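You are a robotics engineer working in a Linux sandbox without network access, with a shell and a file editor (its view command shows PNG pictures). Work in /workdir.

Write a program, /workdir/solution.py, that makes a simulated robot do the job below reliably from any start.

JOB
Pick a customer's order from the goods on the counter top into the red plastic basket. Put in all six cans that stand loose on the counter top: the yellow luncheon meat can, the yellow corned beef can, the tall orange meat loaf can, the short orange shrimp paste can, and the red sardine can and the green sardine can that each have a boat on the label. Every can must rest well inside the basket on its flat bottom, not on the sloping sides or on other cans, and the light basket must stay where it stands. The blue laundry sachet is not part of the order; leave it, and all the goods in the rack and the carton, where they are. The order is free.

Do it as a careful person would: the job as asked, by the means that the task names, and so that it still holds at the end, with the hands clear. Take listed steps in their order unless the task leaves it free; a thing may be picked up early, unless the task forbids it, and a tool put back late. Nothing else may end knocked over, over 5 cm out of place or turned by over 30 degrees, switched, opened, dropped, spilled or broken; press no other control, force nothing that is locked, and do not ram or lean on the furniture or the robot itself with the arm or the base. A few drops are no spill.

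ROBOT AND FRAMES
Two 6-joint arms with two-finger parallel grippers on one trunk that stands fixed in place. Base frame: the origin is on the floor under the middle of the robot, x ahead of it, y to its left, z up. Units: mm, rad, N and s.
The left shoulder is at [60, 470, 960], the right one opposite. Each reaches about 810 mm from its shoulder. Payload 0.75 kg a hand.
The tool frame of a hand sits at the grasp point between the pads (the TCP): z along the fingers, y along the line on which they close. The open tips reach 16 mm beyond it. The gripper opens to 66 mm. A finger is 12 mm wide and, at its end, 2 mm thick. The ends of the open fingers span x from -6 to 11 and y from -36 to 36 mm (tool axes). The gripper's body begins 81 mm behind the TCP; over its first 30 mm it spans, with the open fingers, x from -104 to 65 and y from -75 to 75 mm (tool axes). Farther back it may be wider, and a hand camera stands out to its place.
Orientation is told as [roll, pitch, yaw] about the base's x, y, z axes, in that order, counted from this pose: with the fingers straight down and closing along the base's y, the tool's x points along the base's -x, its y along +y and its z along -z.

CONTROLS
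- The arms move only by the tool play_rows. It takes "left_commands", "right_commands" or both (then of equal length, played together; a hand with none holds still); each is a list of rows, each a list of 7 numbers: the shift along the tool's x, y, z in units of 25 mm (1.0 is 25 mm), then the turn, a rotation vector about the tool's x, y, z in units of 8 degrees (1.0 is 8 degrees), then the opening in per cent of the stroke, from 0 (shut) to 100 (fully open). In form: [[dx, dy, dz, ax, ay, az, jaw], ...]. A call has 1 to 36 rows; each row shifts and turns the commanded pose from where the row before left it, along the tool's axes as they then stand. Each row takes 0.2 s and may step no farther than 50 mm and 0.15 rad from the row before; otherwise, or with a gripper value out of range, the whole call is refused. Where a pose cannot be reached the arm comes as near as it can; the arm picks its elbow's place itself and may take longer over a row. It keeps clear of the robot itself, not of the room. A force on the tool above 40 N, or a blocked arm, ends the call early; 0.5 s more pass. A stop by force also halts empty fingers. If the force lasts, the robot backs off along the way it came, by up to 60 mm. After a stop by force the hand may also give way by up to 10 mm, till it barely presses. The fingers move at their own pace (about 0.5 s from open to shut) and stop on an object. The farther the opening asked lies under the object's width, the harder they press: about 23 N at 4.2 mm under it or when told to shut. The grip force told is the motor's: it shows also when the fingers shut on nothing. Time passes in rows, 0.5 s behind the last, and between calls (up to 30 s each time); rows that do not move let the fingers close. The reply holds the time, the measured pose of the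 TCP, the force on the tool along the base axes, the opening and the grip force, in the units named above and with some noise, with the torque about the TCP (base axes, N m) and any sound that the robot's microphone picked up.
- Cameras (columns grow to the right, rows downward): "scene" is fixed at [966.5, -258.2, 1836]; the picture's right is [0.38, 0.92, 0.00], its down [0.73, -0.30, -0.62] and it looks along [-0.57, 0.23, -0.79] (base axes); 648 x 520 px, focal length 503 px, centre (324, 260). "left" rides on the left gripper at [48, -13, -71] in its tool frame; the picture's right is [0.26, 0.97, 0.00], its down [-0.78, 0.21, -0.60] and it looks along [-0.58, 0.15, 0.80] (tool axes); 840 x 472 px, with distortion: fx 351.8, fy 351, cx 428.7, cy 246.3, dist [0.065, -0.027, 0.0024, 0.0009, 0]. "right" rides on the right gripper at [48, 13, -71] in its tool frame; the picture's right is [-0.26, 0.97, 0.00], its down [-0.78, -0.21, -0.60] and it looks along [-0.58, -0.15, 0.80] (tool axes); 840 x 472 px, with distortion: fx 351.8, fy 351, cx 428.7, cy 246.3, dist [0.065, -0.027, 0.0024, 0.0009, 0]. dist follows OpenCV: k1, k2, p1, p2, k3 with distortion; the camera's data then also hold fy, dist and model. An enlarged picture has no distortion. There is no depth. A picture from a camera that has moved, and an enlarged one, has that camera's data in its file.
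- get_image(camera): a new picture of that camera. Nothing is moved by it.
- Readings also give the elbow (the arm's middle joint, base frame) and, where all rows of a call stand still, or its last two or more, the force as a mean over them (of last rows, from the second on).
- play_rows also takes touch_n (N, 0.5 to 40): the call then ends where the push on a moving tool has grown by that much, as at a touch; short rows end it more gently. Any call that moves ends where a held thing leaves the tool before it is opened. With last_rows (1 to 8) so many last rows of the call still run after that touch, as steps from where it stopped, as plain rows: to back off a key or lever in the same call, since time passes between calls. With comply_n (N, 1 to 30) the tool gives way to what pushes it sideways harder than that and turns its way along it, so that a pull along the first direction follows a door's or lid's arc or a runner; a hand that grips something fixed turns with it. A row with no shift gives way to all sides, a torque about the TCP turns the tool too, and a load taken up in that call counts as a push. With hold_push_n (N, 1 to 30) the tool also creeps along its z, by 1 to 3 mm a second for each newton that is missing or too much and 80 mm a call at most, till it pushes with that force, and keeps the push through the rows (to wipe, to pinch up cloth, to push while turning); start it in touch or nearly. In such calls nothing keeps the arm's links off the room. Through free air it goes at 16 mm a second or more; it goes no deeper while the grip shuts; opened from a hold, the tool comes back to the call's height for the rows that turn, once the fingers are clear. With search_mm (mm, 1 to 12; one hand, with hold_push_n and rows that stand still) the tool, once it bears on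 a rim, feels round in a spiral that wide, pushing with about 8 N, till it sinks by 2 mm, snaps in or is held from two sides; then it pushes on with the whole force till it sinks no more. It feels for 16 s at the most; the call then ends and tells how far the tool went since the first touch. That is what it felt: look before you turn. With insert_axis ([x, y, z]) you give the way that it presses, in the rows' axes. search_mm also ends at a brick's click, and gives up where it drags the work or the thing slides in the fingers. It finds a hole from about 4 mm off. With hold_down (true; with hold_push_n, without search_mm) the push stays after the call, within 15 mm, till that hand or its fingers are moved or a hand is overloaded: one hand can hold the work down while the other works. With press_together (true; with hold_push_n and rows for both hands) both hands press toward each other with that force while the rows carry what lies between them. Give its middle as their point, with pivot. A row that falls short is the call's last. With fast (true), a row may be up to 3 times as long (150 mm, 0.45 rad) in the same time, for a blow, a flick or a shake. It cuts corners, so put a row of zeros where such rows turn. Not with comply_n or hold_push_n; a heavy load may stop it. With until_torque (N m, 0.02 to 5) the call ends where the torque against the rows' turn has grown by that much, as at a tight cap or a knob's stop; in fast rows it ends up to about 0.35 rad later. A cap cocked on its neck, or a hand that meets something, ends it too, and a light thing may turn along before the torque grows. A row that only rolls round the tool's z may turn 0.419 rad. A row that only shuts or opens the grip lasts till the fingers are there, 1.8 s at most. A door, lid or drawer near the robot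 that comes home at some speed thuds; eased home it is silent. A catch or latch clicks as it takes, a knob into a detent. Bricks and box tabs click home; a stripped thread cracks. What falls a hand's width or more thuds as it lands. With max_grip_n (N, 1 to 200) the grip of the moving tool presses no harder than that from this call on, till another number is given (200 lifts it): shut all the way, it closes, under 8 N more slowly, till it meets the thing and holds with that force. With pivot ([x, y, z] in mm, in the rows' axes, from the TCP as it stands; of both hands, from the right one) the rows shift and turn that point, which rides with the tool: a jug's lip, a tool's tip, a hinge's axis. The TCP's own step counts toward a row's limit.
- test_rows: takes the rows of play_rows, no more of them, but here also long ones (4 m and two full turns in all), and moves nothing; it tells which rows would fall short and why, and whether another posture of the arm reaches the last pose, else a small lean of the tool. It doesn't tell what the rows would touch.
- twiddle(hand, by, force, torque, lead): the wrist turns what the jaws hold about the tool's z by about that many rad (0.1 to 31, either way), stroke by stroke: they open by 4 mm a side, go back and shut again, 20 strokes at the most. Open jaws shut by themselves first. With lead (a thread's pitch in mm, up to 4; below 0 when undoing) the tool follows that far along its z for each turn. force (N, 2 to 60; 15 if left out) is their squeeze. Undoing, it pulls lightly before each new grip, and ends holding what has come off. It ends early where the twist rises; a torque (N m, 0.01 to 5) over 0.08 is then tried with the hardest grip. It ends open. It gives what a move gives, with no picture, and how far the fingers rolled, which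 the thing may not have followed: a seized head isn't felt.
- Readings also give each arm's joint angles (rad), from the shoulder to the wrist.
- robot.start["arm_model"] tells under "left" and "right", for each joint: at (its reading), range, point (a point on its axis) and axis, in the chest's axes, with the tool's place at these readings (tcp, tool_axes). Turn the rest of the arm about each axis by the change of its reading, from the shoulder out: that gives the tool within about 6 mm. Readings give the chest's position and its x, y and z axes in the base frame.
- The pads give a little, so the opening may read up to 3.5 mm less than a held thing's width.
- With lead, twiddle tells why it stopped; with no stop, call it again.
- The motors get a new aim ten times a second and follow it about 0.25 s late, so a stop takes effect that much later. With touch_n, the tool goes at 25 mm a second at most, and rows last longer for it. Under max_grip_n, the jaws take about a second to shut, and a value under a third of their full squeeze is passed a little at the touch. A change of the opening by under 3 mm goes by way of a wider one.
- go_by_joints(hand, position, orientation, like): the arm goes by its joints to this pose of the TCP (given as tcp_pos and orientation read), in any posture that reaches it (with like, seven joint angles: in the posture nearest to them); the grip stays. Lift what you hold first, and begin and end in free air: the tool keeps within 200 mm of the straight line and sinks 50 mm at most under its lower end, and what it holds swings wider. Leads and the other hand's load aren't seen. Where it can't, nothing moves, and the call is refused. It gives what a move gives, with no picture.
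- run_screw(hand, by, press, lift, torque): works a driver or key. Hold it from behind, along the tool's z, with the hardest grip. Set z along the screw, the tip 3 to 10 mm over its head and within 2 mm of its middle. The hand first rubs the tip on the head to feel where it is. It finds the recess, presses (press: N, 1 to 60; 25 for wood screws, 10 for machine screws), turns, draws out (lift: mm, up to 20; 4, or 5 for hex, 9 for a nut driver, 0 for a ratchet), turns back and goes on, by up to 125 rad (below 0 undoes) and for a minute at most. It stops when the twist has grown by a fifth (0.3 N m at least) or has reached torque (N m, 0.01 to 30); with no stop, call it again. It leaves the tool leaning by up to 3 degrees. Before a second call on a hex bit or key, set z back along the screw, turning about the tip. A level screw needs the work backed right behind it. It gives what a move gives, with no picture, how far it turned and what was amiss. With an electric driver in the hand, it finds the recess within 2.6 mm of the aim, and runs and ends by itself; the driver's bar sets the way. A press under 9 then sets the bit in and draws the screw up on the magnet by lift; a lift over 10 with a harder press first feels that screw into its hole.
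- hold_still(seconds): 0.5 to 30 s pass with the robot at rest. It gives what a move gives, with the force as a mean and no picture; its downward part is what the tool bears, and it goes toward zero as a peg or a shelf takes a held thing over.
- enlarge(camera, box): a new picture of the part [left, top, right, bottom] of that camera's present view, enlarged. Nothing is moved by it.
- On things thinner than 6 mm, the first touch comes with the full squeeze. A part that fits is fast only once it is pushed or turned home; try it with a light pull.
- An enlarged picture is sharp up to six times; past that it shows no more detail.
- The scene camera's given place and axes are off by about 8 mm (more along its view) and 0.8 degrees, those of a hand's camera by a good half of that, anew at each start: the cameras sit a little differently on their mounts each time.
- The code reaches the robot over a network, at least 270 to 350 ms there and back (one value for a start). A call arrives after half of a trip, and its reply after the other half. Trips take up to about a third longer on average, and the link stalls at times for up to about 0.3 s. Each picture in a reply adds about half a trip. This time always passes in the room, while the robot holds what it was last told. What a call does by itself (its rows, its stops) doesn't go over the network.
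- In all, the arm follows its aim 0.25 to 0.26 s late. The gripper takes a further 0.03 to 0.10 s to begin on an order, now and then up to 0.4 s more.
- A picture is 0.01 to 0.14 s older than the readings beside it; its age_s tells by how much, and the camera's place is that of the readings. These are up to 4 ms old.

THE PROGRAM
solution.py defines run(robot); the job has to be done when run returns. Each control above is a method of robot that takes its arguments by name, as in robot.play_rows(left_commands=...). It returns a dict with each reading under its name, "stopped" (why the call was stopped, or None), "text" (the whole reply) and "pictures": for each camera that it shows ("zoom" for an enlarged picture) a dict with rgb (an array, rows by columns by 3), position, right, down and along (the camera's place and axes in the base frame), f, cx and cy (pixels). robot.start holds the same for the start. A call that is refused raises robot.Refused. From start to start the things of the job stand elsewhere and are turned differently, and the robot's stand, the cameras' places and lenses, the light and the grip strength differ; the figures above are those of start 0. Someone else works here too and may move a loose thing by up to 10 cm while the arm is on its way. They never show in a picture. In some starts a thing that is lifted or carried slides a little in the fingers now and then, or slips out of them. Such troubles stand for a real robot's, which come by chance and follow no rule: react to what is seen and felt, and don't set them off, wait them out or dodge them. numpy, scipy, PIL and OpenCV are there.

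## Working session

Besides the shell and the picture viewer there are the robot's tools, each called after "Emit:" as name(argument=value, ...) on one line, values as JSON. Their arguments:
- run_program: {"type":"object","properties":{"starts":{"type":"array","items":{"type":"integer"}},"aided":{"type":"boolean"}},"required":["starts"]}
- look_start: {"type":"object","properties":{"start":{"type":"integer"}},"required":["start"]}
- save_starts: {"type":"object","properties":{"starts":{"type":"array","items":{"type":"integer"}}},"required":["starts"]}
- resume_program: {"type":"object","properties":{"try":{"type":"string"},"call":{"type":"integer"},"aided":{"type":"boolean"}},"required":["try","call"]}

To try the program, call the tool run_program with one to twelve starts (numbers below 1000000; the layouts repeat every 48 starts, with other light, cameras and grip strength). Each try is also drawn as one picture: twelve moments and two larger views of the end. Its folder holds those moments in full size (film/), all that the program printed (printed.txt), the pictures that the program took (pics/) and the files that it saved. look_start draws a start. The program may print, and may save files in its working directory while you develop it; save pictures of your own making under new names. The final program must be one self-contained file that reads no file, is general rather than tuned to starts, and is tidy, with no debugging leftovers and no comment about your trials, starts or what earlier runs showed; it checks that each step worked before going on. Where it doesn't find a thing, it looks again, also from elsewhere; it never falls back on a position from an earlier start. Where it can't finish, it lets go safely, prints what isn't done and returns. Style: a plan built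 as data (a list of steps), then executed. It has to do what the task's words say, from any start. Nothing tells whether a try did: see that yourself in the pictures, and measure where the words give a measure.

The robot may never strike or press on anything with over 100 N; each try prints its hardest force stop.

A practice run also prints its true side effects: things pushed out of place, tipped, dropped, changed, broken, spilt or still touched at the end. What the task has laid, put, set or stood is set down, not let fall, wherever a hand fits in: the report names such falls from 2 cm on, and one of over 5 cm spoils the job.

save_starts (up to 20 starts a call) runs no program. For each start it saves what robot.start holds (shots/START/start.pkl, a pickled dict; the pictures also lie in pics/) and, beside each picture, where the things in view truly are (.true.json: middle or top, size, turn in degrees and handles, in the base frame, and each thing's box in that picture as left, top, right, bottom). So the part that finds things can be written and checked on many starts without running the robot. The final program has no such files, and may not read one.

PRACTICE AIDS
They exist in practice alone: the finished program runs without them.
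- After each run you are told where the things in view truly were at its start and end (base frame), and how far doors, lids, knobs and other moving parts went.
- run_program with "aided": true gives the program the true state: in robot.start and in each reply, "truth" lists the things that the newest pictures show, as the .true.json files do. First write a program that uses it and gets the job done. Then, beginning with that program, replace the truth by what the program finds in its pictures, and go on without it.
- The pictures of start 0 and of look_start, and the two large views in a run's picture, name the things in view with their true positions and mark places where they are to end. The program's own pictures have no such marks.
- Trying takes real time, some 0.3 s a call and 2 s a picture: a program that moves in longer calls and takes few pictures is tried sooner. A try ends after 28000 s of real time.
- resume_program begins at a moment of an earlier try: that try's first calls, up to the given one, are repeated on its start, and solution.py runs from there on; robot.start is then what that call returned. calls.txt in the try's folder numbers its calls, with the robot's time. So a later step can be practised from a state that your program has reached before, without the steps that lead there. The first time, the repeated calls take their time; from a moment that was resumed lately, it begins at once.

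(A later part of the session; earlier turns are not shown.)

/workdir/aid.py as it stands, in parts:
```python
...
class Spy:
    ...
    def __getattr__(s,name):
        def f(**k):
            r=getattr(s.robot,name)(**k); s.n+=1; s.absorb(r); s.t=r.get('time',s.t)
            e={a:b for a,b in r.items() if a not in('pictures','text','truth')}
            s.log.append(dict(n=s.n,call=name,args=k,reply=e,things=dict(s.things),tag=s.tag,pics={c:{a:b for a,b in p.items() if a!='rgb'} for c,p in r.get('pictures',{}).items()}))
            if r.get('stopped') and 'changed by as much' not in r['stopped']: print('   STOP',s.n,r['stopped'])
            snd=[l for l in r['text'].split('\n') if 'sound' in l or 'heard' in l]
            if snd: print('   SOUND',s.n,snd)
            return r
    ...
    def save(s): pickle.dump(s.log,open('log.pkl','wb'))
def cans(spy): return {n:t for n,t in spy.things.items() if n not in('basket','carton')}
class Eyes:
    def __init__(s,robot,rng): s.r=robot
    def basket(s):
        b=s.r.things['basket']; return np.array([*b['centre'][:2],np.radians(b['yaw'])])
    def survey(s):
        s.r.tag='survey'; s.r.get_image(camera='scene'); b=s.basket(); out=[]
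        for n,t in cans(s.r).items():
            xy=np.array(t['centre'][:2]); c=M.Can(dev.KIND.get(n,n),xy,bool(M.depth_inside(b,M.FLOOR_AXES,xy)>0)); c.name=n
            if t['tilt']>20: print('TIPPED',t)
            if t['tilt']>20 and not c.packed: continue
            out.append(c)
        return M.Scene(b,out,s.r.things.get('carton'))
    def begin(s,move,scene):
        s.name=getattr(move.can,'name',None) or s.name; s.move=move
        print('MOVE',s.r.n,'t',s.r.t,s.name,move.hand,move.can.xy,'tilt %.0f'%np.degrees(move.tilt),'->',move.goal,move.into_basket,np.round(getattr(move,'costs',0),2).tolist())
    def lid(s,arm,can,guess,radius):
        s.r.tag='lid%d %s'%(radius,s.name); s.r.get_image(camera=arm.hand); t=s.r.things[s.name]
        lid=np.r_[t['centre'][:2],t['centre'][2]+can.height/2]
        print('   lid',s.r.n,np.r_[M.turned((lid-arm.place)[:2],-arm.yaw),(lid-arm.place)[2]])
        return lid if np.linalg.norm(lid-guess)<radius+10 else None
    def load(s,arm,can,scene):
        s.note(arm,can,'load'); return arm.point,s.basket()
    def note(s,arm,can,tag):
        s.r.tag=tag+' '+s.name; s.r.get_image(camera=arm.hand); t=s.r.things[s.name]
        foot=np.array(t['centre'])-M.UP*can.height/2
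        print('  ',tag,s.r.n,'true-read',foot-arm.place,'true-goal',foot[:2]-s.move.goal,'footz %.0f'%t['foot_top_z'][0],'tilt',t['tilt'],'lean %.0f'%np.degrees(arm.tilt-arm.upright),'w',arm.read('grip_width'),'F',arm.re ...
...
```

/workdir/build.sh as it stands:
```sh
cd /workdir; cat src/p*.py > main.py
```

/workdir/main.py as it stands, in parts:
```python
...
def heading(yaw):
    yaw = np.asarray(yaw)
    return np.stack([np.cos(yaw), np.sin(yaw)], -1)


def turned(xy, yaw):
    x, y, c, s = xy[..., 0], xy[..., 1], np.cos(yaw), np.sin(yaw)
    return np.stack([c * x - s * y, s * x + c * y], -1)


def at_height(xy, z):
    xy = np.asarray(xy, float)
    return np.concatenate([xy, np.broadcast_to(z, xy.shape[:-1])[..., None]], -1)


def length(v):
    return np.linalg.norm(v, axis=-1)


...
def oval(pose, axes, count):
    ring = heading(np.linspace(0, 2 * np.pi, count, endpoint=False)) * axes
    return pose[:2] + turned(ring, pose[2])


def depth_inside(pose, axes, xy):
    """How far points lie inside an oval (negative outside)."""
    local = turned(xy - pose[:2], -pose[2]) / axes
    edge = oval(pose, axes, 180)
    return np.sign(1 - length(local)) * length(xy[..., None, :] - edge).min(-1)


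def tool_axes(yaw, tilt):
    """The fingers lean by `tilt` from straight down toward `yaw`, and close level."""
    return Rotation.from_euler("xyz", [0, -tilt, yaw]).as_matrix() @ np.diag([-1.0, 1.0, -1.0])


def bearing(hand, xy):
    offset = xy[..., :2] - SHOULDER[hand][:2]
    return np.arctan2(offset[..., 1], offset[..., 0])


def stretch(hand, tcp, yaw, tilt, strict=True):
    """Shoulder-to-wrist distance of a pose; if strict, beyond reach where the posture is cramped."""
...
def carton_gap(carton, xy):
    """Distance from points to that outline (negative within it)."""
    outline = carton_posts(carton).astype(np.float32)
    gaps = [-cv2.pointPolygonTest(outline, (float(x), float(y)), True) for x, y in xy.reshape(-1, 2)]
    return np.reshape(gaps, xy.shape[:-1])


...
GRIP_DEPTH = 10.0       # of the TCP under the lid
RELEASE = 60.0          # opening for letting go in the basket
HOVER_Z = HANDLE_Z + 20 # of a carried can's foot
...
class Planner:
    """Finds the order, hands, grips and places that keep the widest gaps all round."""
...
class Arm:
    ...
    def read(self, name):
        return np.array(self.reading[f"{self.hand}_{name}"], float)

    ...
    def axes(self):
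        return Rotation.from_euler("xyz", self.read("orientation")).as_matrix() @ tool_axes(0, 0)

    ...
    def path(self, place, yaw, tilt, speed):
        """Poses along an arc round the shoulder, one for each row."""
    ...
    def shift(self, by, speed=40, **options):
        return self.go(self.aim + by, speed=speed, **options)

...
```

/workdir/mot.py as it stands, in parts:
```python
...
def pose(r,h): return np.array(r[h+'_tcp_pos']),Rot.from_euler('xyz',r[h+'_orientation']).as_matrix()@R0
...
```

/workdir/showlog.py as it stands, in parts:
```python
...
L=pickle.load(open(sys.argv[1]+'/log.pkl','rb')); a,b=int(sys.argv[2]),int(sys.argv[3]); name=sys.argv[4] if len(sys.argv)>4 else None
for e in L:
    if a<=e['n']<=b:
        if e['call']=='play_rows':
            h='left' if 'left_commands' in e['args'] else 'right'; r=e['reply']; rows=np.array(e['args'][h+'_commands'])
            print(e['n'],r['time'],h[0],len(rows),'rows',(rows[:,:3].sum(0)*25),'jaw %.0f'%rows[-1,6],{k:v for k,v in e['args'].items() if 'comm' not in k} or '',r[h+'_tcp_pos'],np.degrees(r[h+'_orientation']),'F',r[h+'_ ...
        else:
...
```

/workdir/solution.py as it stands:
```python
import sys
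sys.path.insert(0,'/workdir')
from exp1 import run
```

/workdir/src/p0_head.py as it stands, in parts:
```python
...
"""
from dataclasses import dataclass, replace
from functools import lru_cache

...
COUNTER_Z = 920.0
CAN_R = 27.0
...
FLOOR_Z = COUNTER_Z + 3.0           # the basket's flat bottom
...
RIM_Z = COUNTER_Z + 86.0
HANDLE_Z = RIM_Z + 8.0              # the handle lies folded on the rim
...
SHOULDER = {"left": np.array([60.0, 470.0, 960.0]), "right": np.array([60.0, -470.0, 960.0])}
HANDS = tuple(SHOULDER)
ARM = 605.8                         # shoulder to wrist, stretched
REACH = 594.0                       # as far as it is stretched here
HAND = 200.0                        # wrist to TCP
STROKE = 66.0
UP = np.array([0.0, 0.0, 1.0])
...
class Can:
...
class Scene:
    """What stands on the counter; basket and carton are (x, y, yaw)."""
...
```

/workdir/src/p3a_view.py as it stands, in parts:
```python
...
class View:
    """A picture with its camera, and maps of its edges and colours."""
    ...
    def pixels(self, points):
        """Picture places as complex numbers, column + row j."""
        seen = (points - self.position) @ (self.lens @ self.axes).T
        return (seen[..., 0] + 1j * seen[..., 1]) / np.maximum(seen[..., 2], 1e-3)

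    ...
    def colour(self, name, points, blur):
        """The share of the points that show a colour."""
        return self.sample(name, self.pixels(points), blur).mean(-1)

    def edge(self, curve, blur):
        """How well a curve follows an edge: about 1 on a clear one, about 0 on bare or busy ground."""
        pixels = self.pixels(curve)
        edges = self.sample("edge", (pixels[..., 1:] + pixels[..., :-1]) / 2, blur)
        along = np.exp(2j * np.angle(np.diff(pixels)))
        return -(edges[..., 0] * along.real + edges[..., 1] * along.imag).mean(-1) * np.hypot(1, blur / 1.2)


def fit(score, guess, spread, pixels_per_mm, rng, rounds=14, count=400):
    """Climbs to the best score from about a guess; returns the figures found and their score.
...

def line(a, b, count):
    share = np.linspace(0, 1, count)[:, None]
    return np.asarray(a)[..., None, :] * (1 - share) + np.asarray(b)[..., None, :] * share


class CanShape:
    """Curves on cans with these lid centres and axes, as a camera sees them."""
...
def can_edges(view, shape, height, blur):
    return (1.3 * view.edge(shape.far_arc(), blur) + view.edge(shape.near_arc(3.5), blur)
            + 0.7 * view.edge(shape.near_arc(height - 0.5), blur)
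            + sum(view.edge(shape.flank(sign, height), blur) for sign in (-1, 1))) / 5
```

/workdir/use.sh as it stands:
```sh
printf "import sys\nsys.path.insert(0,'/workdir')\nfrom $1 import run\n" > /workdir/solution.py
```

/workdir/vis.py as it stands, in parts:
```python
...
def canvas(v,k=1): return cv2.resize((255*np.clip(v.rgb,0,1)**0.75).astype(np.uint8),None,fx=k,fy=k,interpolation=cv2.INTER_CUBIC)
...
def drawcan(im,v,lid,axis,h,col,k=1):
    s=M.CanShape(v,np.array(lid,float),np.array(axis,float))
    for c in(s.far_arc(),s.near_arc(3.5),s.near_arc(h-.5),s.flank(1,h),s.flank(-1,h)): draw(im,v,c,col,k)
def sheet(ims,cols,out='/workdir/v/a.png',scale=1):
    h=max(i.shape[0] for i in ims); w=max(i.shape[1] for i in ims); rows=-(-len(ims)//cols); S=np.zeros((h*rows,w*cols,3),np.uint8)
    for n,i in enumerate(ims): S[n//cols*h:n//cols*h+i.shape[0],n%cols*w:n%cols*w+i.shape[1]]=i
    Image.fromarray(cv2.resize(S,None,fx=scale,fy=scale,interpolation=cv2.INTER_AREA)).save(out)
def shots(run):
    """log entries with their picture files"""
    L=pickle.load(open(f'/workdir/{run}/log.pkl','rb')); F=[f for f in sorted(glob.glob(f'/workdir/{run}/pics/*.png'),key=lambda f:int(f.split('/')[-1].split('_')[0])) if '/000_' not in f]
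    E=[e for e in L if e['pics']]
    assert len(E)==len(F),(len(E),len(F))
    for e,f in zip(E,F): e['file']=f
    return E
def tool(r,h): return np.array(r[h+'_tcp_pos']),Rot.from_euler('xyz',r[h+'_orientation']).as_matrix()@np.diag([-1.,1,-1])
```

```bash
cd /workdir; cat >> src/p3a_view.py <<'E'


def finger_score(view, shift, blur):
    """How well the open fingers' outline fits a view in the tool frame, if the camera sits off by a shift."""
    total = 0
    for side in (-1, 1):
        far, near, outer = np.array([[-1.7, 33, 16], [7.8, 33, 16], [7.8, 36, 16]]) * (1, side, 1)
        for curve, inward in ((line(far, near, 7), (0, 0, -2)),
                              (line(far, far + (-10.4, 2.8 * side, -30), 15), (2, 0, 0)),
                              (line(outer, outer + (6.6, 11.3 * side, -30), 15), (-1.4, -1.4 * side, 0))):
            curve = curve - shift[:, None]
            total += (view.edge(curve, blur) + view.colour("dark", curve + inward, blur)
                      - view.colour("dark", curve - inward, blur)) / 6
    return total
E
sh build.sh; cat > t/camerr.py <<'E'
import sys; sys.path.insert(0,'/workdir')
from vis import *
def mount(s,h):
    S=pickle.load(open(f'/workdir/shots/{s}/start.pkl','rb')); v=M.View(S['pictures'][h]); p,T=tool(S,h); v.position=(v.position-p)@T; v.axes=v.axes@T
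    return max((M.fit(lambda t,b:M.finger_score(v,t,b),[0,0,0],[6,6,6],3.5,rng) for _ in range(3)),key=lambda r:r[1])[0]
def truepose(e,mo):
    h=list(e['pics'])[0]; v=M.View(lib.load(e['file'])); p,T=tool(e['reply'],h); v.position=v.position+T@mo[h]
    cans=[]
    for n,t in e['things'].items():
        if n in('basket','carton') or t['tilt']>3: continue
        lid=np.r_[t['centre'][:2],t['centre'][2]+t['size'][2]/2]; u=v.pixels(lid-[0,0,20])
        if 20<u.real<820 and 0<u.imag<330 and M.length(lid-p)<330: cans.append((lid,t['size'][2]))
    if len(cans)<2: return
    def world(q,lid):
        R=Rot.from_rotvec(np.radians(q[:,3:])).inv(); return p+R.apply(lid-p-q[:,:3]),R.apply(M.UP)
    def sc(q,b): return sum(M.can_edges(v,M.CanShape(v,*world(q,lid)),H,b) for lid,H in cans)/len(cans)
    q,s=max((M.fit(sc,np.zeros(6),[6,6,6,3,3,3],4,rng,rounds=22) for _ in range(3)),key=lambda r:r[1])
    im=canvas(v)
    for lid,H in cans: l,a=world(q[None],lid); drawcan(im,v,l[0],a[0],H,(0,255,0))
    return h,p,T,q,s,len(cans),im
if __name__=='__main__':
  ims=[]
  for run in sys.argv[1:]:
    s=int(run.split('start')[1]); mo={h:mount(s,h) for h in M.HANDS}; print(run,mo); out=[]
    for e in shots(run):
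        if not e['tag'].startswith(('lid','left')) : continue
        r=truepose(e,mo)
        if r is None or r[4]<0.4: continue
        h,p,T,q,sc,n,im=r; o=np.degrees(e['reply'][h+'_orientation']); ims.append(im)
        out.append('%s %3d %-6s tcp %s tilt %2.0f yaw %3.0f n%d s%.2f  d %s rot %s tool %s'%(h[0],e['n'],e['tag'][:6],p.round(),-o[1],o[2],n,sc,q[:3],q[3:],q[3:]@T))
    print('\n'.join(sorted(out,key=lambda l:l[0])))
  sheet(ims[::max(1,len(ims)//6)][:6],3,scale=.7)
E
time python3 t/camerr.py runs/008_start{2,10,14}
```

```text
runs/008_start2 {'left': array([0.2, 0.9, 1.3]), 'right': array([-1. , -1. ,  2.1])}Traceback (most recent call last):
  File "/workdir/t/camerr.py", line 27, in <module>
    r=truepose(e,mo)
  File "/workdir/t/camerr.py", line 7, in truepose
    h=list(e['pics'])[0]; v=M.View(lib.load(e['file'])); p,T=tool(e['reply'],h); v.position=v.position+T@mo[h]
                                                             ~~~~^^^^^^^^^^^^^^
  File "/workdir/vis.py", line 25, in tool
    def tool(r,h): return np.array(r[h+'_tcp_pos']),Rot.from_euler('xyz',r[h+'_orientation']).as_matrix()@np.diag([-1.,1,-1])
                                   ~^^^^^^^^^^^^^^
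KeyError: 'right_tcp_pos'

real	0m2.181s
user	0m2.253s
sys	0m0.149s
```

```bash
cd /workdir; python3 - <<'E'
import re
s=open('vis.py').read()
s=s.replace("    E=[e for e in L if e['pics']]\n","    last={}\n    for e in L:\n        last={**last,**e['reply']}; e['reply']=last\n    E=[e for e in L if e['pics']]\n")
open('vis.py','w').write(s)
E
time python3 t/camerr.py runs/008_start{2,10,14}
```

```text
runs/008_start2 {'left': array([0.2, 0.9, 1.3]), 'right': array([-1. , -1. ,  2.1])}
l  28 lid130 tcp [ 458.  384. 1099.] tilt 34 yaw -11 n3 s0.47  d [-0.7  0.1  1.1] rot [-0.7 -0.7 -0.3] tool [ 0.6 -0.8 -0.1]
l  32 lid20  tcp [ 543.  373. 1042.] tilt 47 yaw -10 n2 s0.42  d [0.3 0.2 0.8] rot [-0.7 -0.6 -0.4] tool [ 0.7 -0.7 -0.2]
l 100 lid130 tcp [ 464.  208. 1112.] tilt 18 yaw -30 n4 s0.42  d [ 0.5 -0.3  1.4] rot [-0.8 -0.  -0.3] tool [ 0.7 -0.4  0.1]
l 102 lid20  tcp [ 511.  181. 1074.] tilt 18 yaw -30 n3 s0.46  d [0.8 0.1 0.4] rot [-1.  -0.1 -0.3] tool [ 0.9 -0.6  0. ]
l 104 lid20  tcp [ 524.  179. 1046.] tilt 19 yaw -30 n2 s0.55  d [0.5 1.  1.9] rot [-1.4  0.4 -0.7] tool [ 1.6 -0.3  0.2]
l 108 lid12  tcp [520. 182. 993.] tilt 18 yaw -30 n2 s0.44  d [ 0.3 -0.1  0.9] rot [-1.  -0.3 -0.3] tool [ 0.7 -0.8  0.1]
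l 120 left l tcp [ 377.   39. 1084.] tilt 19 yaw -20 n6 s0.46  d [ 0.5 -0.   1. ] rot [-0.9 -0.3 -0.3] tool [ 0.8 -0.6  0. ]
l 144 left r tcp [ 389.  -23. 1092.] tilt 25 yaw -80 n3 s0.48  d [-0.2 -0.6  0.8] rot [-0.8  0.2  0. ] tool [ 0.3 -0.8 -0.1]
r  52 lid130 tcp [ 335. -402. 1098.] tilt 30 yaw  10 n2 s0.60  d [-2.6  0.3  3.7] rot [-0.1 -0.4 -0.4] tool [ 0.4 -0.3  0.3]
r  56 lid20  tcp [ 404. -393. 1040.] tilt 41 yaw  10 n2 s0.42  d [-1.1 -0.2  0.6] rot [ 0.1 -0.8 -0.2] tool [ 0.1 -0.8  0.1]
r  58 lid12  tcp [ 406. -394.  998.] tilt 41 yaw  10 n2 s0.42  d [-0.4  0.1  0.5] rot [ 0.2 -0.5 -0. ] tool [-0.1 -0.6  0.1]
r  72 left m tcp [ 439.   67. 1077.] tilt 40 yaw  60 n2 s0.41  d [-0.6  0.2  1.1] rot [ 0.9 -0.4 -0.6] tool [ 0.3 -0.9  0.5]
r  95 left g tcp [ 393.  -88. 1086.] tilt 11 yaw  50 n4 s0.44  d [ 0.3 -0.   0.5] rot [ 0.6 -0.5  0. ] tool [ 0.  -0.8 -0. ]
runs/008_start10 {'left': array([-9. ,  1. ,  6.2]), 'right': array([-2. ,  1.9,  0.7])}
l  55 left s tcp [ 474.   -4. 1071.] tilt 52 yaw -70 n2 s0.62  d [ 0.9 -2.8 -0.6] rot [1.1 3.  2. ] tool [-0.1  2.1 -3.2]
l  60 lid130 tcp [ 303.  308. 1096.] tilt 29 yaw -30 n3 s0.41  d [1.7 1.  1.3] rot [-0.7  0.7  4.3] tool [-1.3  0.2 -4.2]
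l 114 lid130 tcp [ 504.  319. 1111.] tilt 10 yaw -20 n2 s0.60  d [0.5 1.1 3. ] rot [0.2 0.5 5.1] tool [-0.9  0.5 -5. ]
l 116 lid20  tcp [ 539.  308. 1075.] tilt 10 yaw -20 n2 s0.47  d [-4.3  0.4  0. ] rot [ 1.2 -0.3  2.8] tool [-1.7  0.1 -2.6]
l 118 lid20  tcp [ 542.  307. 1027.] tilt  9 yaw -20 n2 s0.46  d [ 0.6 -0.7 -0.3] rot [ 1.  -0.1  5. ] tool [-1.8  0.2 -4.8]
l 120 lid20  tcp [ 537.  309. 1031.] tilt  8 yaw -20 n2 s0.50  d [ 0.8 -0.5 -0.5] rot [ 1.1 -0.   5.1] tool [-1.8  0.4 -4.9]
l 122 lid20  tcp [ 538.  310. 1045.] tilt  9 yaw -20 n2 s0.51  d [ 0.8 -0.4 -0.3] rot [ 1.  -0.   5.1] tool [-1.8  0.4 -4.9]
l 124 lid12  tcp [ 540.  310. 1002.] tilt  9 yaw -20 n2 s0.47  d [ 0.7 -0.5 -0.5] rot [1.2 0.  4.8] tool [-1.8  0.5 -4.6]
l 126 lid12  tcp [538. 309. 995.] tilt  9 yaw -20 n2 s0.49  d [ 0.7 -0.5 -0.6] rot [1.2 0.  4.8] tool [-1.9  0.5 -4.6]
l 142 left r tcp [ 427.  152. 1079.] tilt  9 yaw -60 n4 s0.48  d [ 0.9 -1.3 -1.8] rot [ 1.3 -0.4  5.5] tool [-1.9  1.  -5.3]
l 193 left c tcp [ 413.   65. 1088.] tilt 28 yaw  -1 n4 s0.49  d [ 0.9 -1.8  0.6] rot [-1.3 -1.7  4.7] tool [-1.1 -1.6 -4.8]
r   5 lid130 tcp [ 471. -176. 1101.] tilt 10 yaw  70 n2 s0.48  d [-1.3  0.8  1. ] rot [-0.6 -2.2  3.6] tool [ 1.7 -0.2 -4. ]
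r 161 lid130 tcp [ 372.  -55. 1125.] tilt 41 yaw  52 n4 s0.46  d [-0.1  0.5  0. ] rot [-1.8 -3.   2.8] tool [ 0.8 -0.5 -4.4]
r 163 lid20  tcp [ 421.    4. 1104.] tilt 41 yaw  52 n3 s0.49  d [ 0.3  2.5 -0.6] rot [-2.  -3.3  3. ] tool [ 0.9 -0.5 -4.8]
runs/008_start14 {'left': array([-5.7,  1. , -4. ]), 'right': array([4.5, 0.7, 6.7])}
l  27 lid130 tcp [ 435.  -28. 1099.] tilt 36 yaw -70 n2 s0.43  d [-1.9  3.3  7.1] rot [-3.5  1.3 -0.2] tool [ 2.1 -2.9 -1.2]
l  48 left s tcp [ 406.   62. 1069.] tilt 45 yaw -79 n2 s0.50  d [ 2.3  2.9 10. ] rot [-3.3  0.9  2. ] tool [-0.4 -3.2 -2.4]
l  53 lid130 tcp [ 279.  -14. 1097.] tilt 33 yaw -60 n3 s0.50  d [-3.7  0.6  2.8] rot [-2.5  2.3  0.3] tool [ 2.5 -1.  -2.1]
l  55 lid20  tcp [ 321.  -85. 1061.] tilt 34 yaw -60 n2 s0.46  d [-3.7  3.2  6.3] rot [-2.   2.3  0.1] tool [ 2.4 -0.6 -1.8]
l  57 lid20  tcp [ 324.  -88. 1044.] tilt 34 yaw -60 n2 s0.47  d [-2.1  2.4  5.4] rot [-2.1  2.3  0.2] tool [ 2.3 -0.7 -1.9]
l  59 lid12  tcp [324. -87. 998.] tilt 35 yaw -60 n2 s0.50  d [-0.1  1.5  3.8] rot [-2.5  2.3  1. ] tool [ 2.1 -1.  -2.7]
l 104 lid130 tcp [ 348.  390. 1104.] tilt 20 yaw -20 n5 s0.43  d [-2.2 -3.9  2.6] rot [-3.7 -0.5  0.1] tool [ 3.1 -1.8 -1.2]
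l 110 lid12  tcp [402. 369. 997.] tilt 20 yaw -20 n2 s0.47  d [-1.1 -1.   2. ] rot [-3.6 -0.4  1.6] tool [ 2.5 -1.5 -2.6]
l 133 lid130 tcp [ 379.  503. 1106.] tilt 19 yaw  -0 n2 s0.61  d [ 0.9 -3.6  4.2] rot [-2.9 -1.3  0.5] tool [ 2.6 -1.3 -1.4]
l 135 lid20  tcp [ 433.  505. 1068.] tilt 19 yaw   0 n2 s0.41  d [ 1.  -3.2  4.3] rot [-2.4 -0.7  1.5] tool [ 1.8 -0.7 -2.2]
l 139 lid12  tcp [437. 504. 997.] tilt 20 yaw   0 n2 s0.43  d [0.2 0.5 1.8] rot [-3.2 -1.6  1.5] tool [ 2.4 -1.6 -2.5]
real	1m47.677s
user	1m48.108s
sys	0m0.688s
```

```bash
cd /workdir; cat > src/p4_arm.py <<'E'
# ---------------------------------------------------------------- moving

class Trouble(Exception):
    """A step did not go as planned."""


def rotation(vector):
    return Rotation.from_rotvec(vector).as_matrix()


def hinges(hand, tcp, axes):
    """The angles of shoulder and elbow in a pose, the elbow's place and the axis of both."""
    wrist = tcp - HAND * axes[:, 2] - SHOULDER[hand]
    out = np.r_[wrist[:2] / length(wrist[:2]), 0]
    bend = np.arccos(min(length(wrist) / ARM, 1))
    pitch = np.arctan2(length(wrist[:2]), wrist[2]) - bend
    elbow = SHOULDER[hand] + ARM / 2 * (out * np.sin(pitch) + UP * np.cos(pitch))
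    return np.array([pitch, 2 * bend]), elbow, np.cross(UP, out)


class Arm:
    """Steers a point that rides with the tool: the TCP, or the foot of a held can.

    A pose is [x, y, z, yaw, tilt, tilt before leaning out for reach].
    """

    def __init__(self, robot, hand):
        self.robot, self.hand, self.reading = robot, hand, robot.start
        self.twist = np.eye(3)          # from the tool's axes as read to the true ones
        self.point = np.zeros(3)
        self.opening = STROKE
        self.start_afresh()

    def read(self, name):
        return np.array(self.reading[f"{self.hand}_{name}"], float)

    @property
    def tcp(self):
        return self.read("tcp_pos")

    @property
    def axes(self):
        return Rotation.from_euler("xyz", self.read("orientation")).as_matrix() @ tool_axes(0, 0) @ self.twist

    @property
    def place(self):
        """Where the steered point is, by the readings."""
        return self.tcp + self.axes @ self.point

    @property
    def aim(self):
        """Where the steered point is meant to be."""
        return self.pose[:3] + tool_axes(*self.pose[3:5]) @ self.point

    def start_afresh(self):
        """Sets the command to the pose that is read, so that later rows start from a known one."""
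        self.command = self.tcp, self.axes @ self.twist.T
        _, pitch, yaw = Rotation.from_matrix(self.axes @ tool_axes(0, 0)).as_euler("xyz")
        self.pose = np.r_[self.tcp, yaw, -pitch, -pitch]
        self.angles, self.lag = hinges(self.hand, *self.command)[0], np.zeros(2)
        with suppress(self.robot.Refused):
            self.reading = self.robot.go_by_joints(
                hand=self.hand, position=self.tcp.tolist(), orientation=self.read("orientation").tolist(),
                like=self.read("joint angles").tolist())

    def leaning_out(self, place, yaw, tilt):
        """The pose that has the point at a place, leaning out no more than the reach needs."""
        tilts = tilt + np.radians(np.arange(0, 25, 0.25))
        x, y, z = self.point
        flat = np.stack([z * np.sin(tilts) - x * np.cos(tilts), np.full_like(tilts, y)], -1)
        tcps = place - at_height(turned(flat, yaw), -x * np.sin(tilts) - z * np.cos(tilts))
        spans = np.maximum(stretch(self.hand, tcps, yaw, tilts, strict=False), REACH)
        best = spans.argmin()
        wrist = tcps[best] - HAND * tool_axes(yaw, tilts[best])[:, 2] - SHOULDER[self.hand]
        return np.r_[tcps[best] - wrist * max(1 - (REACH + 4) / spans[best], 0), yaw, tilts[best], tilt]

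    def path(self, place, yaw, tilt, speed):
        """Poses along an arc round the shoulder, one for each row."""
        shoulder = SHOULDER[self.hand][:2]
        start, end = (np.r_[length(p[:2] - shoulder), bearing(self.hand, p), p[2], a, b]
                      for p, a, b in ((self.aim, *self.pose[[3, 5]]), (place, yaw, tilt)))
        way = end - start
        far = length(np.r_[way[0], way[1] * max(start[0], end[0]), way[2]])
        share = np.linspace(0, 1, int(max(far / (0.2 * speed), length(way[3:]) / 0.09)) + 2)[1:]
        share -= 0.5 * np.sin(2 * np.pi * share) / (2 * np.pi)
        return [self.leaning_out(np.r_[shoulder + r * heading(a), z], b, c)
                for r, a, z, b, c in start + share[:, None] * way]

    def leading(self, pose):
        """The command for a pose. Shoulder and elbow trail theirs, by more when they lift."""
        tcp, axes = pose[:3], tool_axes(*pose[3:5]) @ self.twist.T
        angles, elbow, axis = hinges(self.hand, tcp, axes)
        reach = length(tcp[:2] - SHOULDER[self.hand][:2]) / 1000
        least = np.array([0.003, 0.0]) + self.holds() * reach * np.array([0.012, 0.006])
        most = least + (0.007 + 0.06 * reach, 0.014)
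        self.angles, self.lag = angles, np.clip(self.lag - 10 * (angles - self.angles), least, most)
        for centre, lag in ((elbow, self.lag[1]), (SHOULDER[self.hand], self.lag[0])):
            lift = rotation(-lag * axis)
            tcp, axes = centre + lift @ (tcp - centre), lift @ axes
        return tcp, axes

    def rows_to(self, pose):
        (tcp, axes), self.command, self.pose = self.command, self.leading(pose), pose
        shift, turn = self.command[0] - tcp, Rotation.from_matrix(axes.T @ self.command[1]).as_rotvec()
        parts = int(max(length(shift) / 48, length(turn) / 0.145)) + 1
        return [np.r_[(axes @ rotation(turn * k / parts)).T @ shift / parts / 25, turn / parts / np.radians(8),
                      100 * self.opening / STROKE].tolist() for k in range(parts)]

    def play(self, poses):
        """Plays the poses as rows; returns why the arm stopped early, or None."""
        rows = [row for pose in poses for row in self.rows_to(pose)]
        for first in range(0, len(rows), 36):
            self.reading = self.robot.play_rows(**{f"{self.hand}_commands": rows[first:first + 36]})
            stopped = self.reading["stopped"] or next((key for key in self.reading if "out of reach" in key), None)
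            if stopped:
                self.start_afresh()
                return stopped
        return None

    def go(self, place, yaw=None, tilt=None, speed=150):
        yaw, tilt = self.pose[3] if yaw is None else yaw, self.pose[5] if tilt is None else tilt
        return self.play(self.path(np.asarray(place, float), yaw, tilt, speed))

    def grip(self, opening):
        self.opening = opening
        self.play([self.pose] * 2)

    def holds(self):
        return self.opening == 0 and 2 * CAN_R - 8 < self.read("grip_width") < 2 * CAN_R + 4


E
sed -i 's/^from dataclasses import/from contextlib import suppress\nfrom dataclasses import/' src/p0_head.py
cat > src/p5_job.py <<'E'
# ---------------------------------------------------------------- the job

CRUISE_Z = 1120.0       # of the TCP of an empty hand
LOOK_Z = 1165.0


class Picker:
    def __init__(self, robot):
        self.rng = np.random.default_rng(0)
        self.arms = {hand: Arm(robot, hand) for hand in HANDS}
        self.eyes = Eyes(robot, self.arms, self.rng)

    def travel(self, arm, place, yaw=None, tilt=None, speed=150):
        """A move through free air. Friction alone can stop one, so it is taken up again."""
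        holding = arm.holds()
        yaw, tilt = arm.pose[3] if yaw is None else yaw, arm.pose[5] if tilt is None else tilt
        for _ in range(3):
            stopped = arm.go(place, yaw, tilt, speed)
            if holding and not arm.holds():
                raise Trouble("the can slipped out of the fingers")
            if not stopped:
                return
            speed = min(speed, 60)
        raise Trouble(f"the {arm.hand} arm was stopped: {stopped}")

    def reach(self, arm, place, speed=45):
        """A short move near things, aimed off by what the arm missed last time."""
        self.travel(arm, place + np.clip(arm.aim - arm.place, -5, 5), speed=speed)

    def rise(self, arm, z):
        """Straight up, till the readings show that height."""
        for _ in range(3):
            if arm.place[2] < z - 6:
                self.travel(arm, arm.aim + UP * (z - arm.place[2]), speed=90)

    def park(self, arm):
        """Up and aside, over the robot's own base and out of the scene camera's way."""
        self.rise(arm, CRUISE_Z - 25)
        yaw = -1.45 if arm.hand == "left" else 1.45
        self.travel(arm, np.r_[SHOULDER[arm.hand][:2] + 215 * heading(yaw), CRUISE_Z], yaw, 0.1, speed=220)

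    def overlook(self, arm, xy):
        """Holds the hand's camera high, with a place in the clear part of its picture."""
        yaw, far = bearing(arm.hand, xy), length(xy - SHOULDER[arm.hand][:2])
        out = np.clip(far - 70, 215, 490)
        tilt = np.clip(np.arctan2(far - out + 60, LOOK_Z - RIM_Z + 60) - 0.38, 0.1, 0.7)
        arm.opening = STROKE
        self.travel(arm, np.r_[SHOULDER[arm.hand][:2] + out * heading(yaw), LOOK_Z], yaw, tilt, speed=220)

    def take(self, arm, move):
        """Finds the can with the hand camera, grips it and lifts it."""
        can, yaw, tilt = move.can, move.pick_yaw, move.tilt
        lid = np.r_[can.xy + self.eyes.drift[arm.hand], can.top]
        view = min(tilt, 0.6, max(length(can.xy - SHOULDER[arm.hand][:2]) - 220, 50) / 250)
        arm.opening = STROKE
        self.travel(arm, np.r_[lid[:2] - heading(yaw) * (20 + 100 * view), CRUISE_Z - 20], yaw, view, speed=220)
        lid = self.eyes.lid(arm, can, lid, 20)
        self.travel(arm, lid + UP * 55, yaw, tilt, speed=100)
        for height, slack in ((30, (5, 2.5, 8)), (-GRIP_DEPTH, (6, 4, 4))):
            for _ in range(3):
                self.reach(arm, lid + UP * height)
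                lid = self.eyes.lid(arm, can, lid, 10)
                miss = lid + UP * height - arm.place
                if (abs(np.r_[turned(miss[:2], -yaw), miss[2]]) < slack).all():
                    break
            else:
                raise Trouble(f"the fingers could not be set round the {can.kind} can")
        arm.grip(0)
        if not arm.holds():
            raise Trouble(f"the fingers missed the {can.kind} can")
        arm.point = arm.axes.T @ (lid - UP * can.height - arm.tcp) * (1, 0, 1)
        self.rise(arm, HOVER_Z)
        self.eyes.load(arm, can)

    def stand(self, arm, move):
        """Carries the held can to its goal and stands it there."""
        can, ground = move.can, FLOOR_Z if move.into_basket else COUNTER_Z
        goal = move.goal + self.eyes.drift[arm.hand]
        self.travel(arm, np.r_[goal, HOVER_Z], move.goal_yaw, speed=110)
        self.eyes.load(arm, can)
        for z in (HANDLE_Z + 5, HANDLE_Z - 25, ground + 15):
            self.reach(arm, np.r_[goal, z])
            self.eyes.note(arm, can, 'z%.0f' % z, False)
            if arm.place[2] > z + 12:
                raise Trouble(f"the {can.kind} can landed on something")
        self.eyes.load(arm, can)
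        self.reach(arm, np.r_[goal, ground - 6], speed=25)
        self.eyes.note(arm, can, 'down')
        if arm.place[2] > ground + 10:
            raise Trouble(f"the {can.kind} can landed on something")
        arm.grip(RELEASE if move.into_basket else STROKE)
        arm.point = np.zeros(3)
        self.eyes.note(arm, can, 'open')
        self.rise(arm, HANDLE_Z + 50)
        self.eyes.note(arm, can, 'left')

    def work(self):
        for arm in self.arms.values():
            self.park(arm)
        scene = self.eyes.survey()
        for arm in self.arms.values():
            self.overlook(arm, scene.basket[:2])
            self.eyes.calibrate(arm, scene)
            self.park(arm)
        for _ in range(12):
            scene = self.eyes.survey()
            if not scene.loose:
                return
            plan = Planner(scene, self.rng).plan()
            for move in plan[:1 if plan[0].into_basket else 2]:
                arm = self.arms[move.hand]
                try:
                    self.eyes.begin(move, scene)
                    self.take(arm, move)
                    self.stand(arm, move)
                except Trouble as trouble:
                    print('TROUBLE', trouble)
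                    self.eyes.note(arm, move.can, 'trouble')
                    arm.grip(STROKE)
                    arm.point = np.zeros(3)
                    self.park(arm)
                    break
                self.park(arm)


def run(robot):
    Picker(robot).work()
E
cat > src/p3b_eyes.py <<'E'


class Eyes:
    """Finds things in the pictures of the scene camera and the hand cameras."""

    def __init__(self, robot, arms, rng):
        self.robot, self.rng = robot, rng
        self.drift = {hand: np.zeros(2) for hand in HANDS}      # from surveyed places to an arm's readings
        self.mounts = {}
        for hand, arm in arms.items():
            view = View(robot.start["pictures"][hand])
            tcp, turn = (robot.start[f"{hand}_{name}"] for name in ("tcp_pos", "orientation"))
            axes = Rotation.from_euler("xyz", turn).as_matrix() @ tool_axes(0, 0)
            view.position, view.axes = (view.position - tcp) @ axes, view.axes @ axes
            shift, _ = best_fit(3, partial(finger_score, view), np.zeros(3), (6, 6, 6), 3.5, rng)
            self.mounts[hand] = view.position + shift, view.axes

    def hand_view(self, arm):
        view = View(self.robot.get_image(camera=arm.hand)["pictures"][arm.hand])
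        position, axes = self.mounts[arm.hand]
        view.position, view.axes = arm.tcp + arm.axes @ position, axes @ arm.axes.T
        return view


E
python3 - <<'E'
s=open('src/p3a_view.py').read()
s=s.replace('''def line(a, b''','''def best_fit(repeats, *problem, **options):
    return max((fit(*problem, **options) for _ in range(repeats)), key=lambda found: found[1])


def line(a, b''')
open('src/p3a_view.py','w').write(s)
s=open('aid.py').read()
s=s[:s.index('class Eyes:')]+'''Base=M.Eyes
class Eyes(Base):
    def __init__(s,robot,arms,rng): Base.__init__(s,robot,arms,rng); s.r=robot
    def basket(s):
        b=s.r.things['basket']; return np.array([*b['centre'][:2],np.radians(b['yaw'])])
    def survey(s):
        s.r.tag='survey'; v=M.View(s.r.get_image(camera='scene')['pictures']['scene']); b=s.basket(); out=[]
        u=v.pixels(np.vstack([M.at_height(M.oval(b,(160,125),24),z) for z in (920,1020)]))
        s.r.tag='zoom'; s.r.enlarge(camera='scene',box=[max(int(u.real.min()),0),max(int(u.imag.min()),0),min(int(u.real.max()),648),min(int(u.imag.max()),520)])
        for n,t in cans(s.r).items():
            xy=np.array(t['centre'][:2]); c=M.Can(dev.KIND.get(n,n),xy,bool(M.depth_inside(b,M.FLOOR_AXES,xy)>0)); c.name=n
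            if t['tilt']>20: log('TIPPED',t)
            if t['tilt']>20 and not c.packed: continue
            if 'carton' in s.r.things and M.carton_gap(s.r.things['carton'],xy)<15: continue
            out.append(c)
        return M.Scene(b,out,s.r.things.get('carton'))
    def calibrate(s,arm,scene):
        s.r.tag='calibrate'; v=s.hand_view(arm); p=arm.tcp
        def sc(q,b):
            R=M.Rotation.from_rotvec(np.radians(q[:,3:])).inv()
            return sum(M.can_edges(v,M.CanShape(v,p+R.apply(np.r_[c.xy,c.top]-p-q[:,:3]),R.apply(M.UP)),c.height,b) for c in scene.cans)
        q,score=M.best_fit(4,sc,np.zeros(6),[4,4,4,3,3,3],6,s.rng,rounds=22)
        log('CALIB',arm.hand,q,score)
        if score>0.8: arm.twist=M.rotation(np.radians(q[3:])@arm.axes)
    def begin(s,move,scene):
        s.name=getattr(move.can,'name',None) or s.name; s.move=move
        log('MOVE',s.r.n,'t',s.r.t,s.name,move.hand,move.can.xy,'tilt %.0f'%np.degrees(move.tilt),'->',move.goal,move.into_basket,np.round(getattr(move,'costs',0),2).tolist())
    def lid(s,arm,can,guess,radius):
        s.r.tag='lid%d %s'%(radius,s.name); s.r.get_image(camera=arm.hand); t=s.r.things[s.name]
        lid=np.r_[t['centre'][:2],t['centre'][2]+can.height/2]
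        log('   lid',s.r.n,np.r_[M.turned((lid-arm.place)[:2],-arm.pose[3]),(lid-arm.place)[2]],'err',arm.place-arm.aim)
        if np.linalg.norm(lid-guess)>radius+5: raise M.Trouble('moved by %s'%(lid-guess))
        return lid
    def load(s,arm,can):
        s.note(arm,can,'load'); t=s.r.things[s.name]; d=np.array(t['centre'])-M.UP*can.height/2-arm.place
        if abs(d[2])>5: arm.point=arm.point+arm.axes.T@[0,0,d[2]]
    def note(s,arm,can,tag,pic=True):
        if not pic: return log('  ',tag,s.r.n,'err',arm.place-arm.aim,'F',arm.read('contact_force'))
        s.r.tag=tag+' '+s.name; s.r.get_image(camera=arm.hand); t=s.r.things[s.name]
        foot=np.array(t['centre'])-M.UP*can.height/2
        log('  ',tag,s.r.n,'err',arm.place-arm.aim,'true-read',foot-arm.place,'true-goal',foot[:2]-s.move.goal,'footz %.0f'%t['foot_top_z'][0],'tilt',t['tilt'],'lean %.0f'%np.degrees(arm.pose[4]-arm.pose[5]),'w',arm.read('grip_width'),'F',arm.read('contact_force'),'basket',s.r.things['basket']['centre'][:2])
def log(*a): print(*a,file=open('notes.txt','a'))
def run(robot):
    M.Eyes=Eyes; M.print=log; spy=Spy(robot)
    try: M.run(spy)
    finally: spy.save()
'''
s=s.replace("if r.get('stopped') and 'changed by as much' not in r['stopped']: print('   STOP',s.n,r['stopped'])","if r.get('stopped') or any('out of reach' in k for k in r): log('   STOP',s.n,r.get('stopped'),[(k,r[k]) for k in r if 'out of reach' in k])").replace("print('   SOUND'","log('   SOUND'")
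open('aid.py','w').write(s)
E
sed -i 's/^from functools import lru_cache/from functools import lru_cache, partial/' src/p0_head.py; sh build.sh; sh use.sh aid; python3 -c "import aid"
```

```text
(no output)
```

Emit:
run_program(starts=[10,14], aided=true)

```text
start 10: the program ran to its end; ended at 266 s after 163 calls; force stops 0; side effects: shrimp paste can was let fall 3 cm into its place; picture: runs/012_start10/film.png
truly, at the start (base frame, mm): shrimp paste can middle [485.0, -142.0, 947.0], turned -71.0 degrees; plastic basket middle [445.0, 73.0, 963.0], turned 92.0 degrees; luncheon meat can middle [364.0, 273.0, 964.0], turned 96.0 degrees; boat-label sardine can middle [389.0, -186.0, 964.0], turned 100.0 degrees; boat-label sardine can middle [538.0, 309.0, 964.0], turned 113.0 degrees; corned beef can middle [580.0, 410.0, 964.0], turned -101.0 degrees; meat loaf can middle [549.0, -243.0, 964.0], turned -27.0 degrees; red basket handle middle [509.0, 76.0, 1010.0], turned to -0.0 degrees (shut 0.0, open 180.0)
truly, at the end (base frame, mm): shrimp paste can middle [430.0, -135.0, 947.0], turned -95.0 degrees; plastic basket middle [445.0, 73.0, 963.0], turned 92.0 degrees; luncheon meat can middle [483.0, 123.0, 967.0], turned 136.0 degrees; boat-label sardine can middle [434.0, 7.0, 967.0], turned 116.0 degrees; boat-label sardine can middle [415.0, 135.0, 967.0], turned 93.0 degrees; corned beef can middle [405.0, 69.0, 967.0], turned 159.0 degrees; meat loaf can middle [487.0, 49.0, 967.0], turned -8.0 degrees
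truly, parts that move: red basket handle turns from 0 (shut) to 180 (open) degrees: -0 at the start, -0 to -0 on the way, -0 at the end; cloth drawer slides from 0 (shut) to 280 (open) mm: 0 at the start, 0 to 0 on the way, 0 at the end; sardine carton right flap turns from 0 (shut) to 194 (open) degrees: 186 at the start, 186 to 186 on the way, 186 at the end; sardine carton front flap turns from 0 (shut) to 252 (open) degrees: 248 at the start, 248 to 248 on the way, 248 at the end; card drawer slides from 0 (shut) to 280 (open) mm: 0 at the start, 0 to 0 on the way, 0 at the end

start 14: the program ran to its end; ended at 309 s after 186 calls; force stops 0; side effects: loaf box was dropped, not set down; meat loaf can was let fall 7 cm into its place; picture: runs/012_start14/film.png
truly, at the start (base frame, mm): shrimp paste can middle [481.0, -84.0, 947.0], turned 3.0 degrees; plastic basket middle [386.0, 145.0, 963.0], turned 97.0 degrees; luncheon meat can middle [401.0, 369.0, 964.0], turned 75.0 degrees; boat-label sardine can middle [323.0, -87.0, 964.0], turned -90.0 degrees; boat-label sardine can middle [492.0, 419.0, 964.0], turned -106.0 degrees; corned beef can middle [437.0, 504.0, 964.0], turned 180.0 degrees; meat loaf can middle [388.0, -220.0, 964.0], turned 141.0 degrees; red basket handle middle [450.0, 153.0, 1010.0], turned to -0.0 degrees (shut 0.0, open 180.0); sardine carton front flap middle [593.0, 350.0, 983.0], turned to 248.0 degrees (shut 0.0, open 252.0); price card middle [630.0, -400.0, 920.0], turned -82.0 degrees; card drawer middle [448.0, 382.0, 848.0], slid to 0.0 (shut 0.0, open 280.0)
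truly, at the end (base frame, mm): shrimp paste can middle [424.0, 194.0, 950.0], turned 84.0 degrees; plastic basket middle [388.0, 145.0, 963.0], turned 97.0 degrees; luncheon meat can middle [349.0, 199.0, 967.0], turned 64.0 degrees; boat-label sardine can middle [434.0, 123.0, 967.0], turned -59.0 degrees; boat-label sardine can middle [351.0, 123.0, 967.0], turned 175.0 degrees; corned beef can middle [387.0, 64.0, 967.0], turned 70.0 degrees; meat loaf can middle [465.0, -154.0, 947.0], turned 128.0 degrees; red basket handle middle [452.0, 153.0, 1010.0], turned to -0.0 degrees (shut 0.0, open 180.0)
truly, parts that move: red basket handle turns from 0 (shut) to 180 (open) degrees: -0 at the start, -0 to -0 on the way, -0 at the end; sardine carton front flap turns from 0 (shut) to 252 (open) degrees: 248 at the start, 248 to 248 on the way, 248 at the end; card drawer slides from 0 (shut) to 280 (open) mm: 0 at the start, 0 to 0 on the way, 0 at the end; sardine carton right flap turns from 0 (shut) to 194 (open) degrees: 186 at the start, 186 to 186 on the way, 186 at the end; cloth drawer slides from 0 (shut) to 280 (open) mm: 0 at the start, 0 to 0 on the way, 0 at the end; sardine carton left flap turns from 0 (shut) to 194 (open) degrees: 186 at the start, 186 to 186 on the way, 186 at the end
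```

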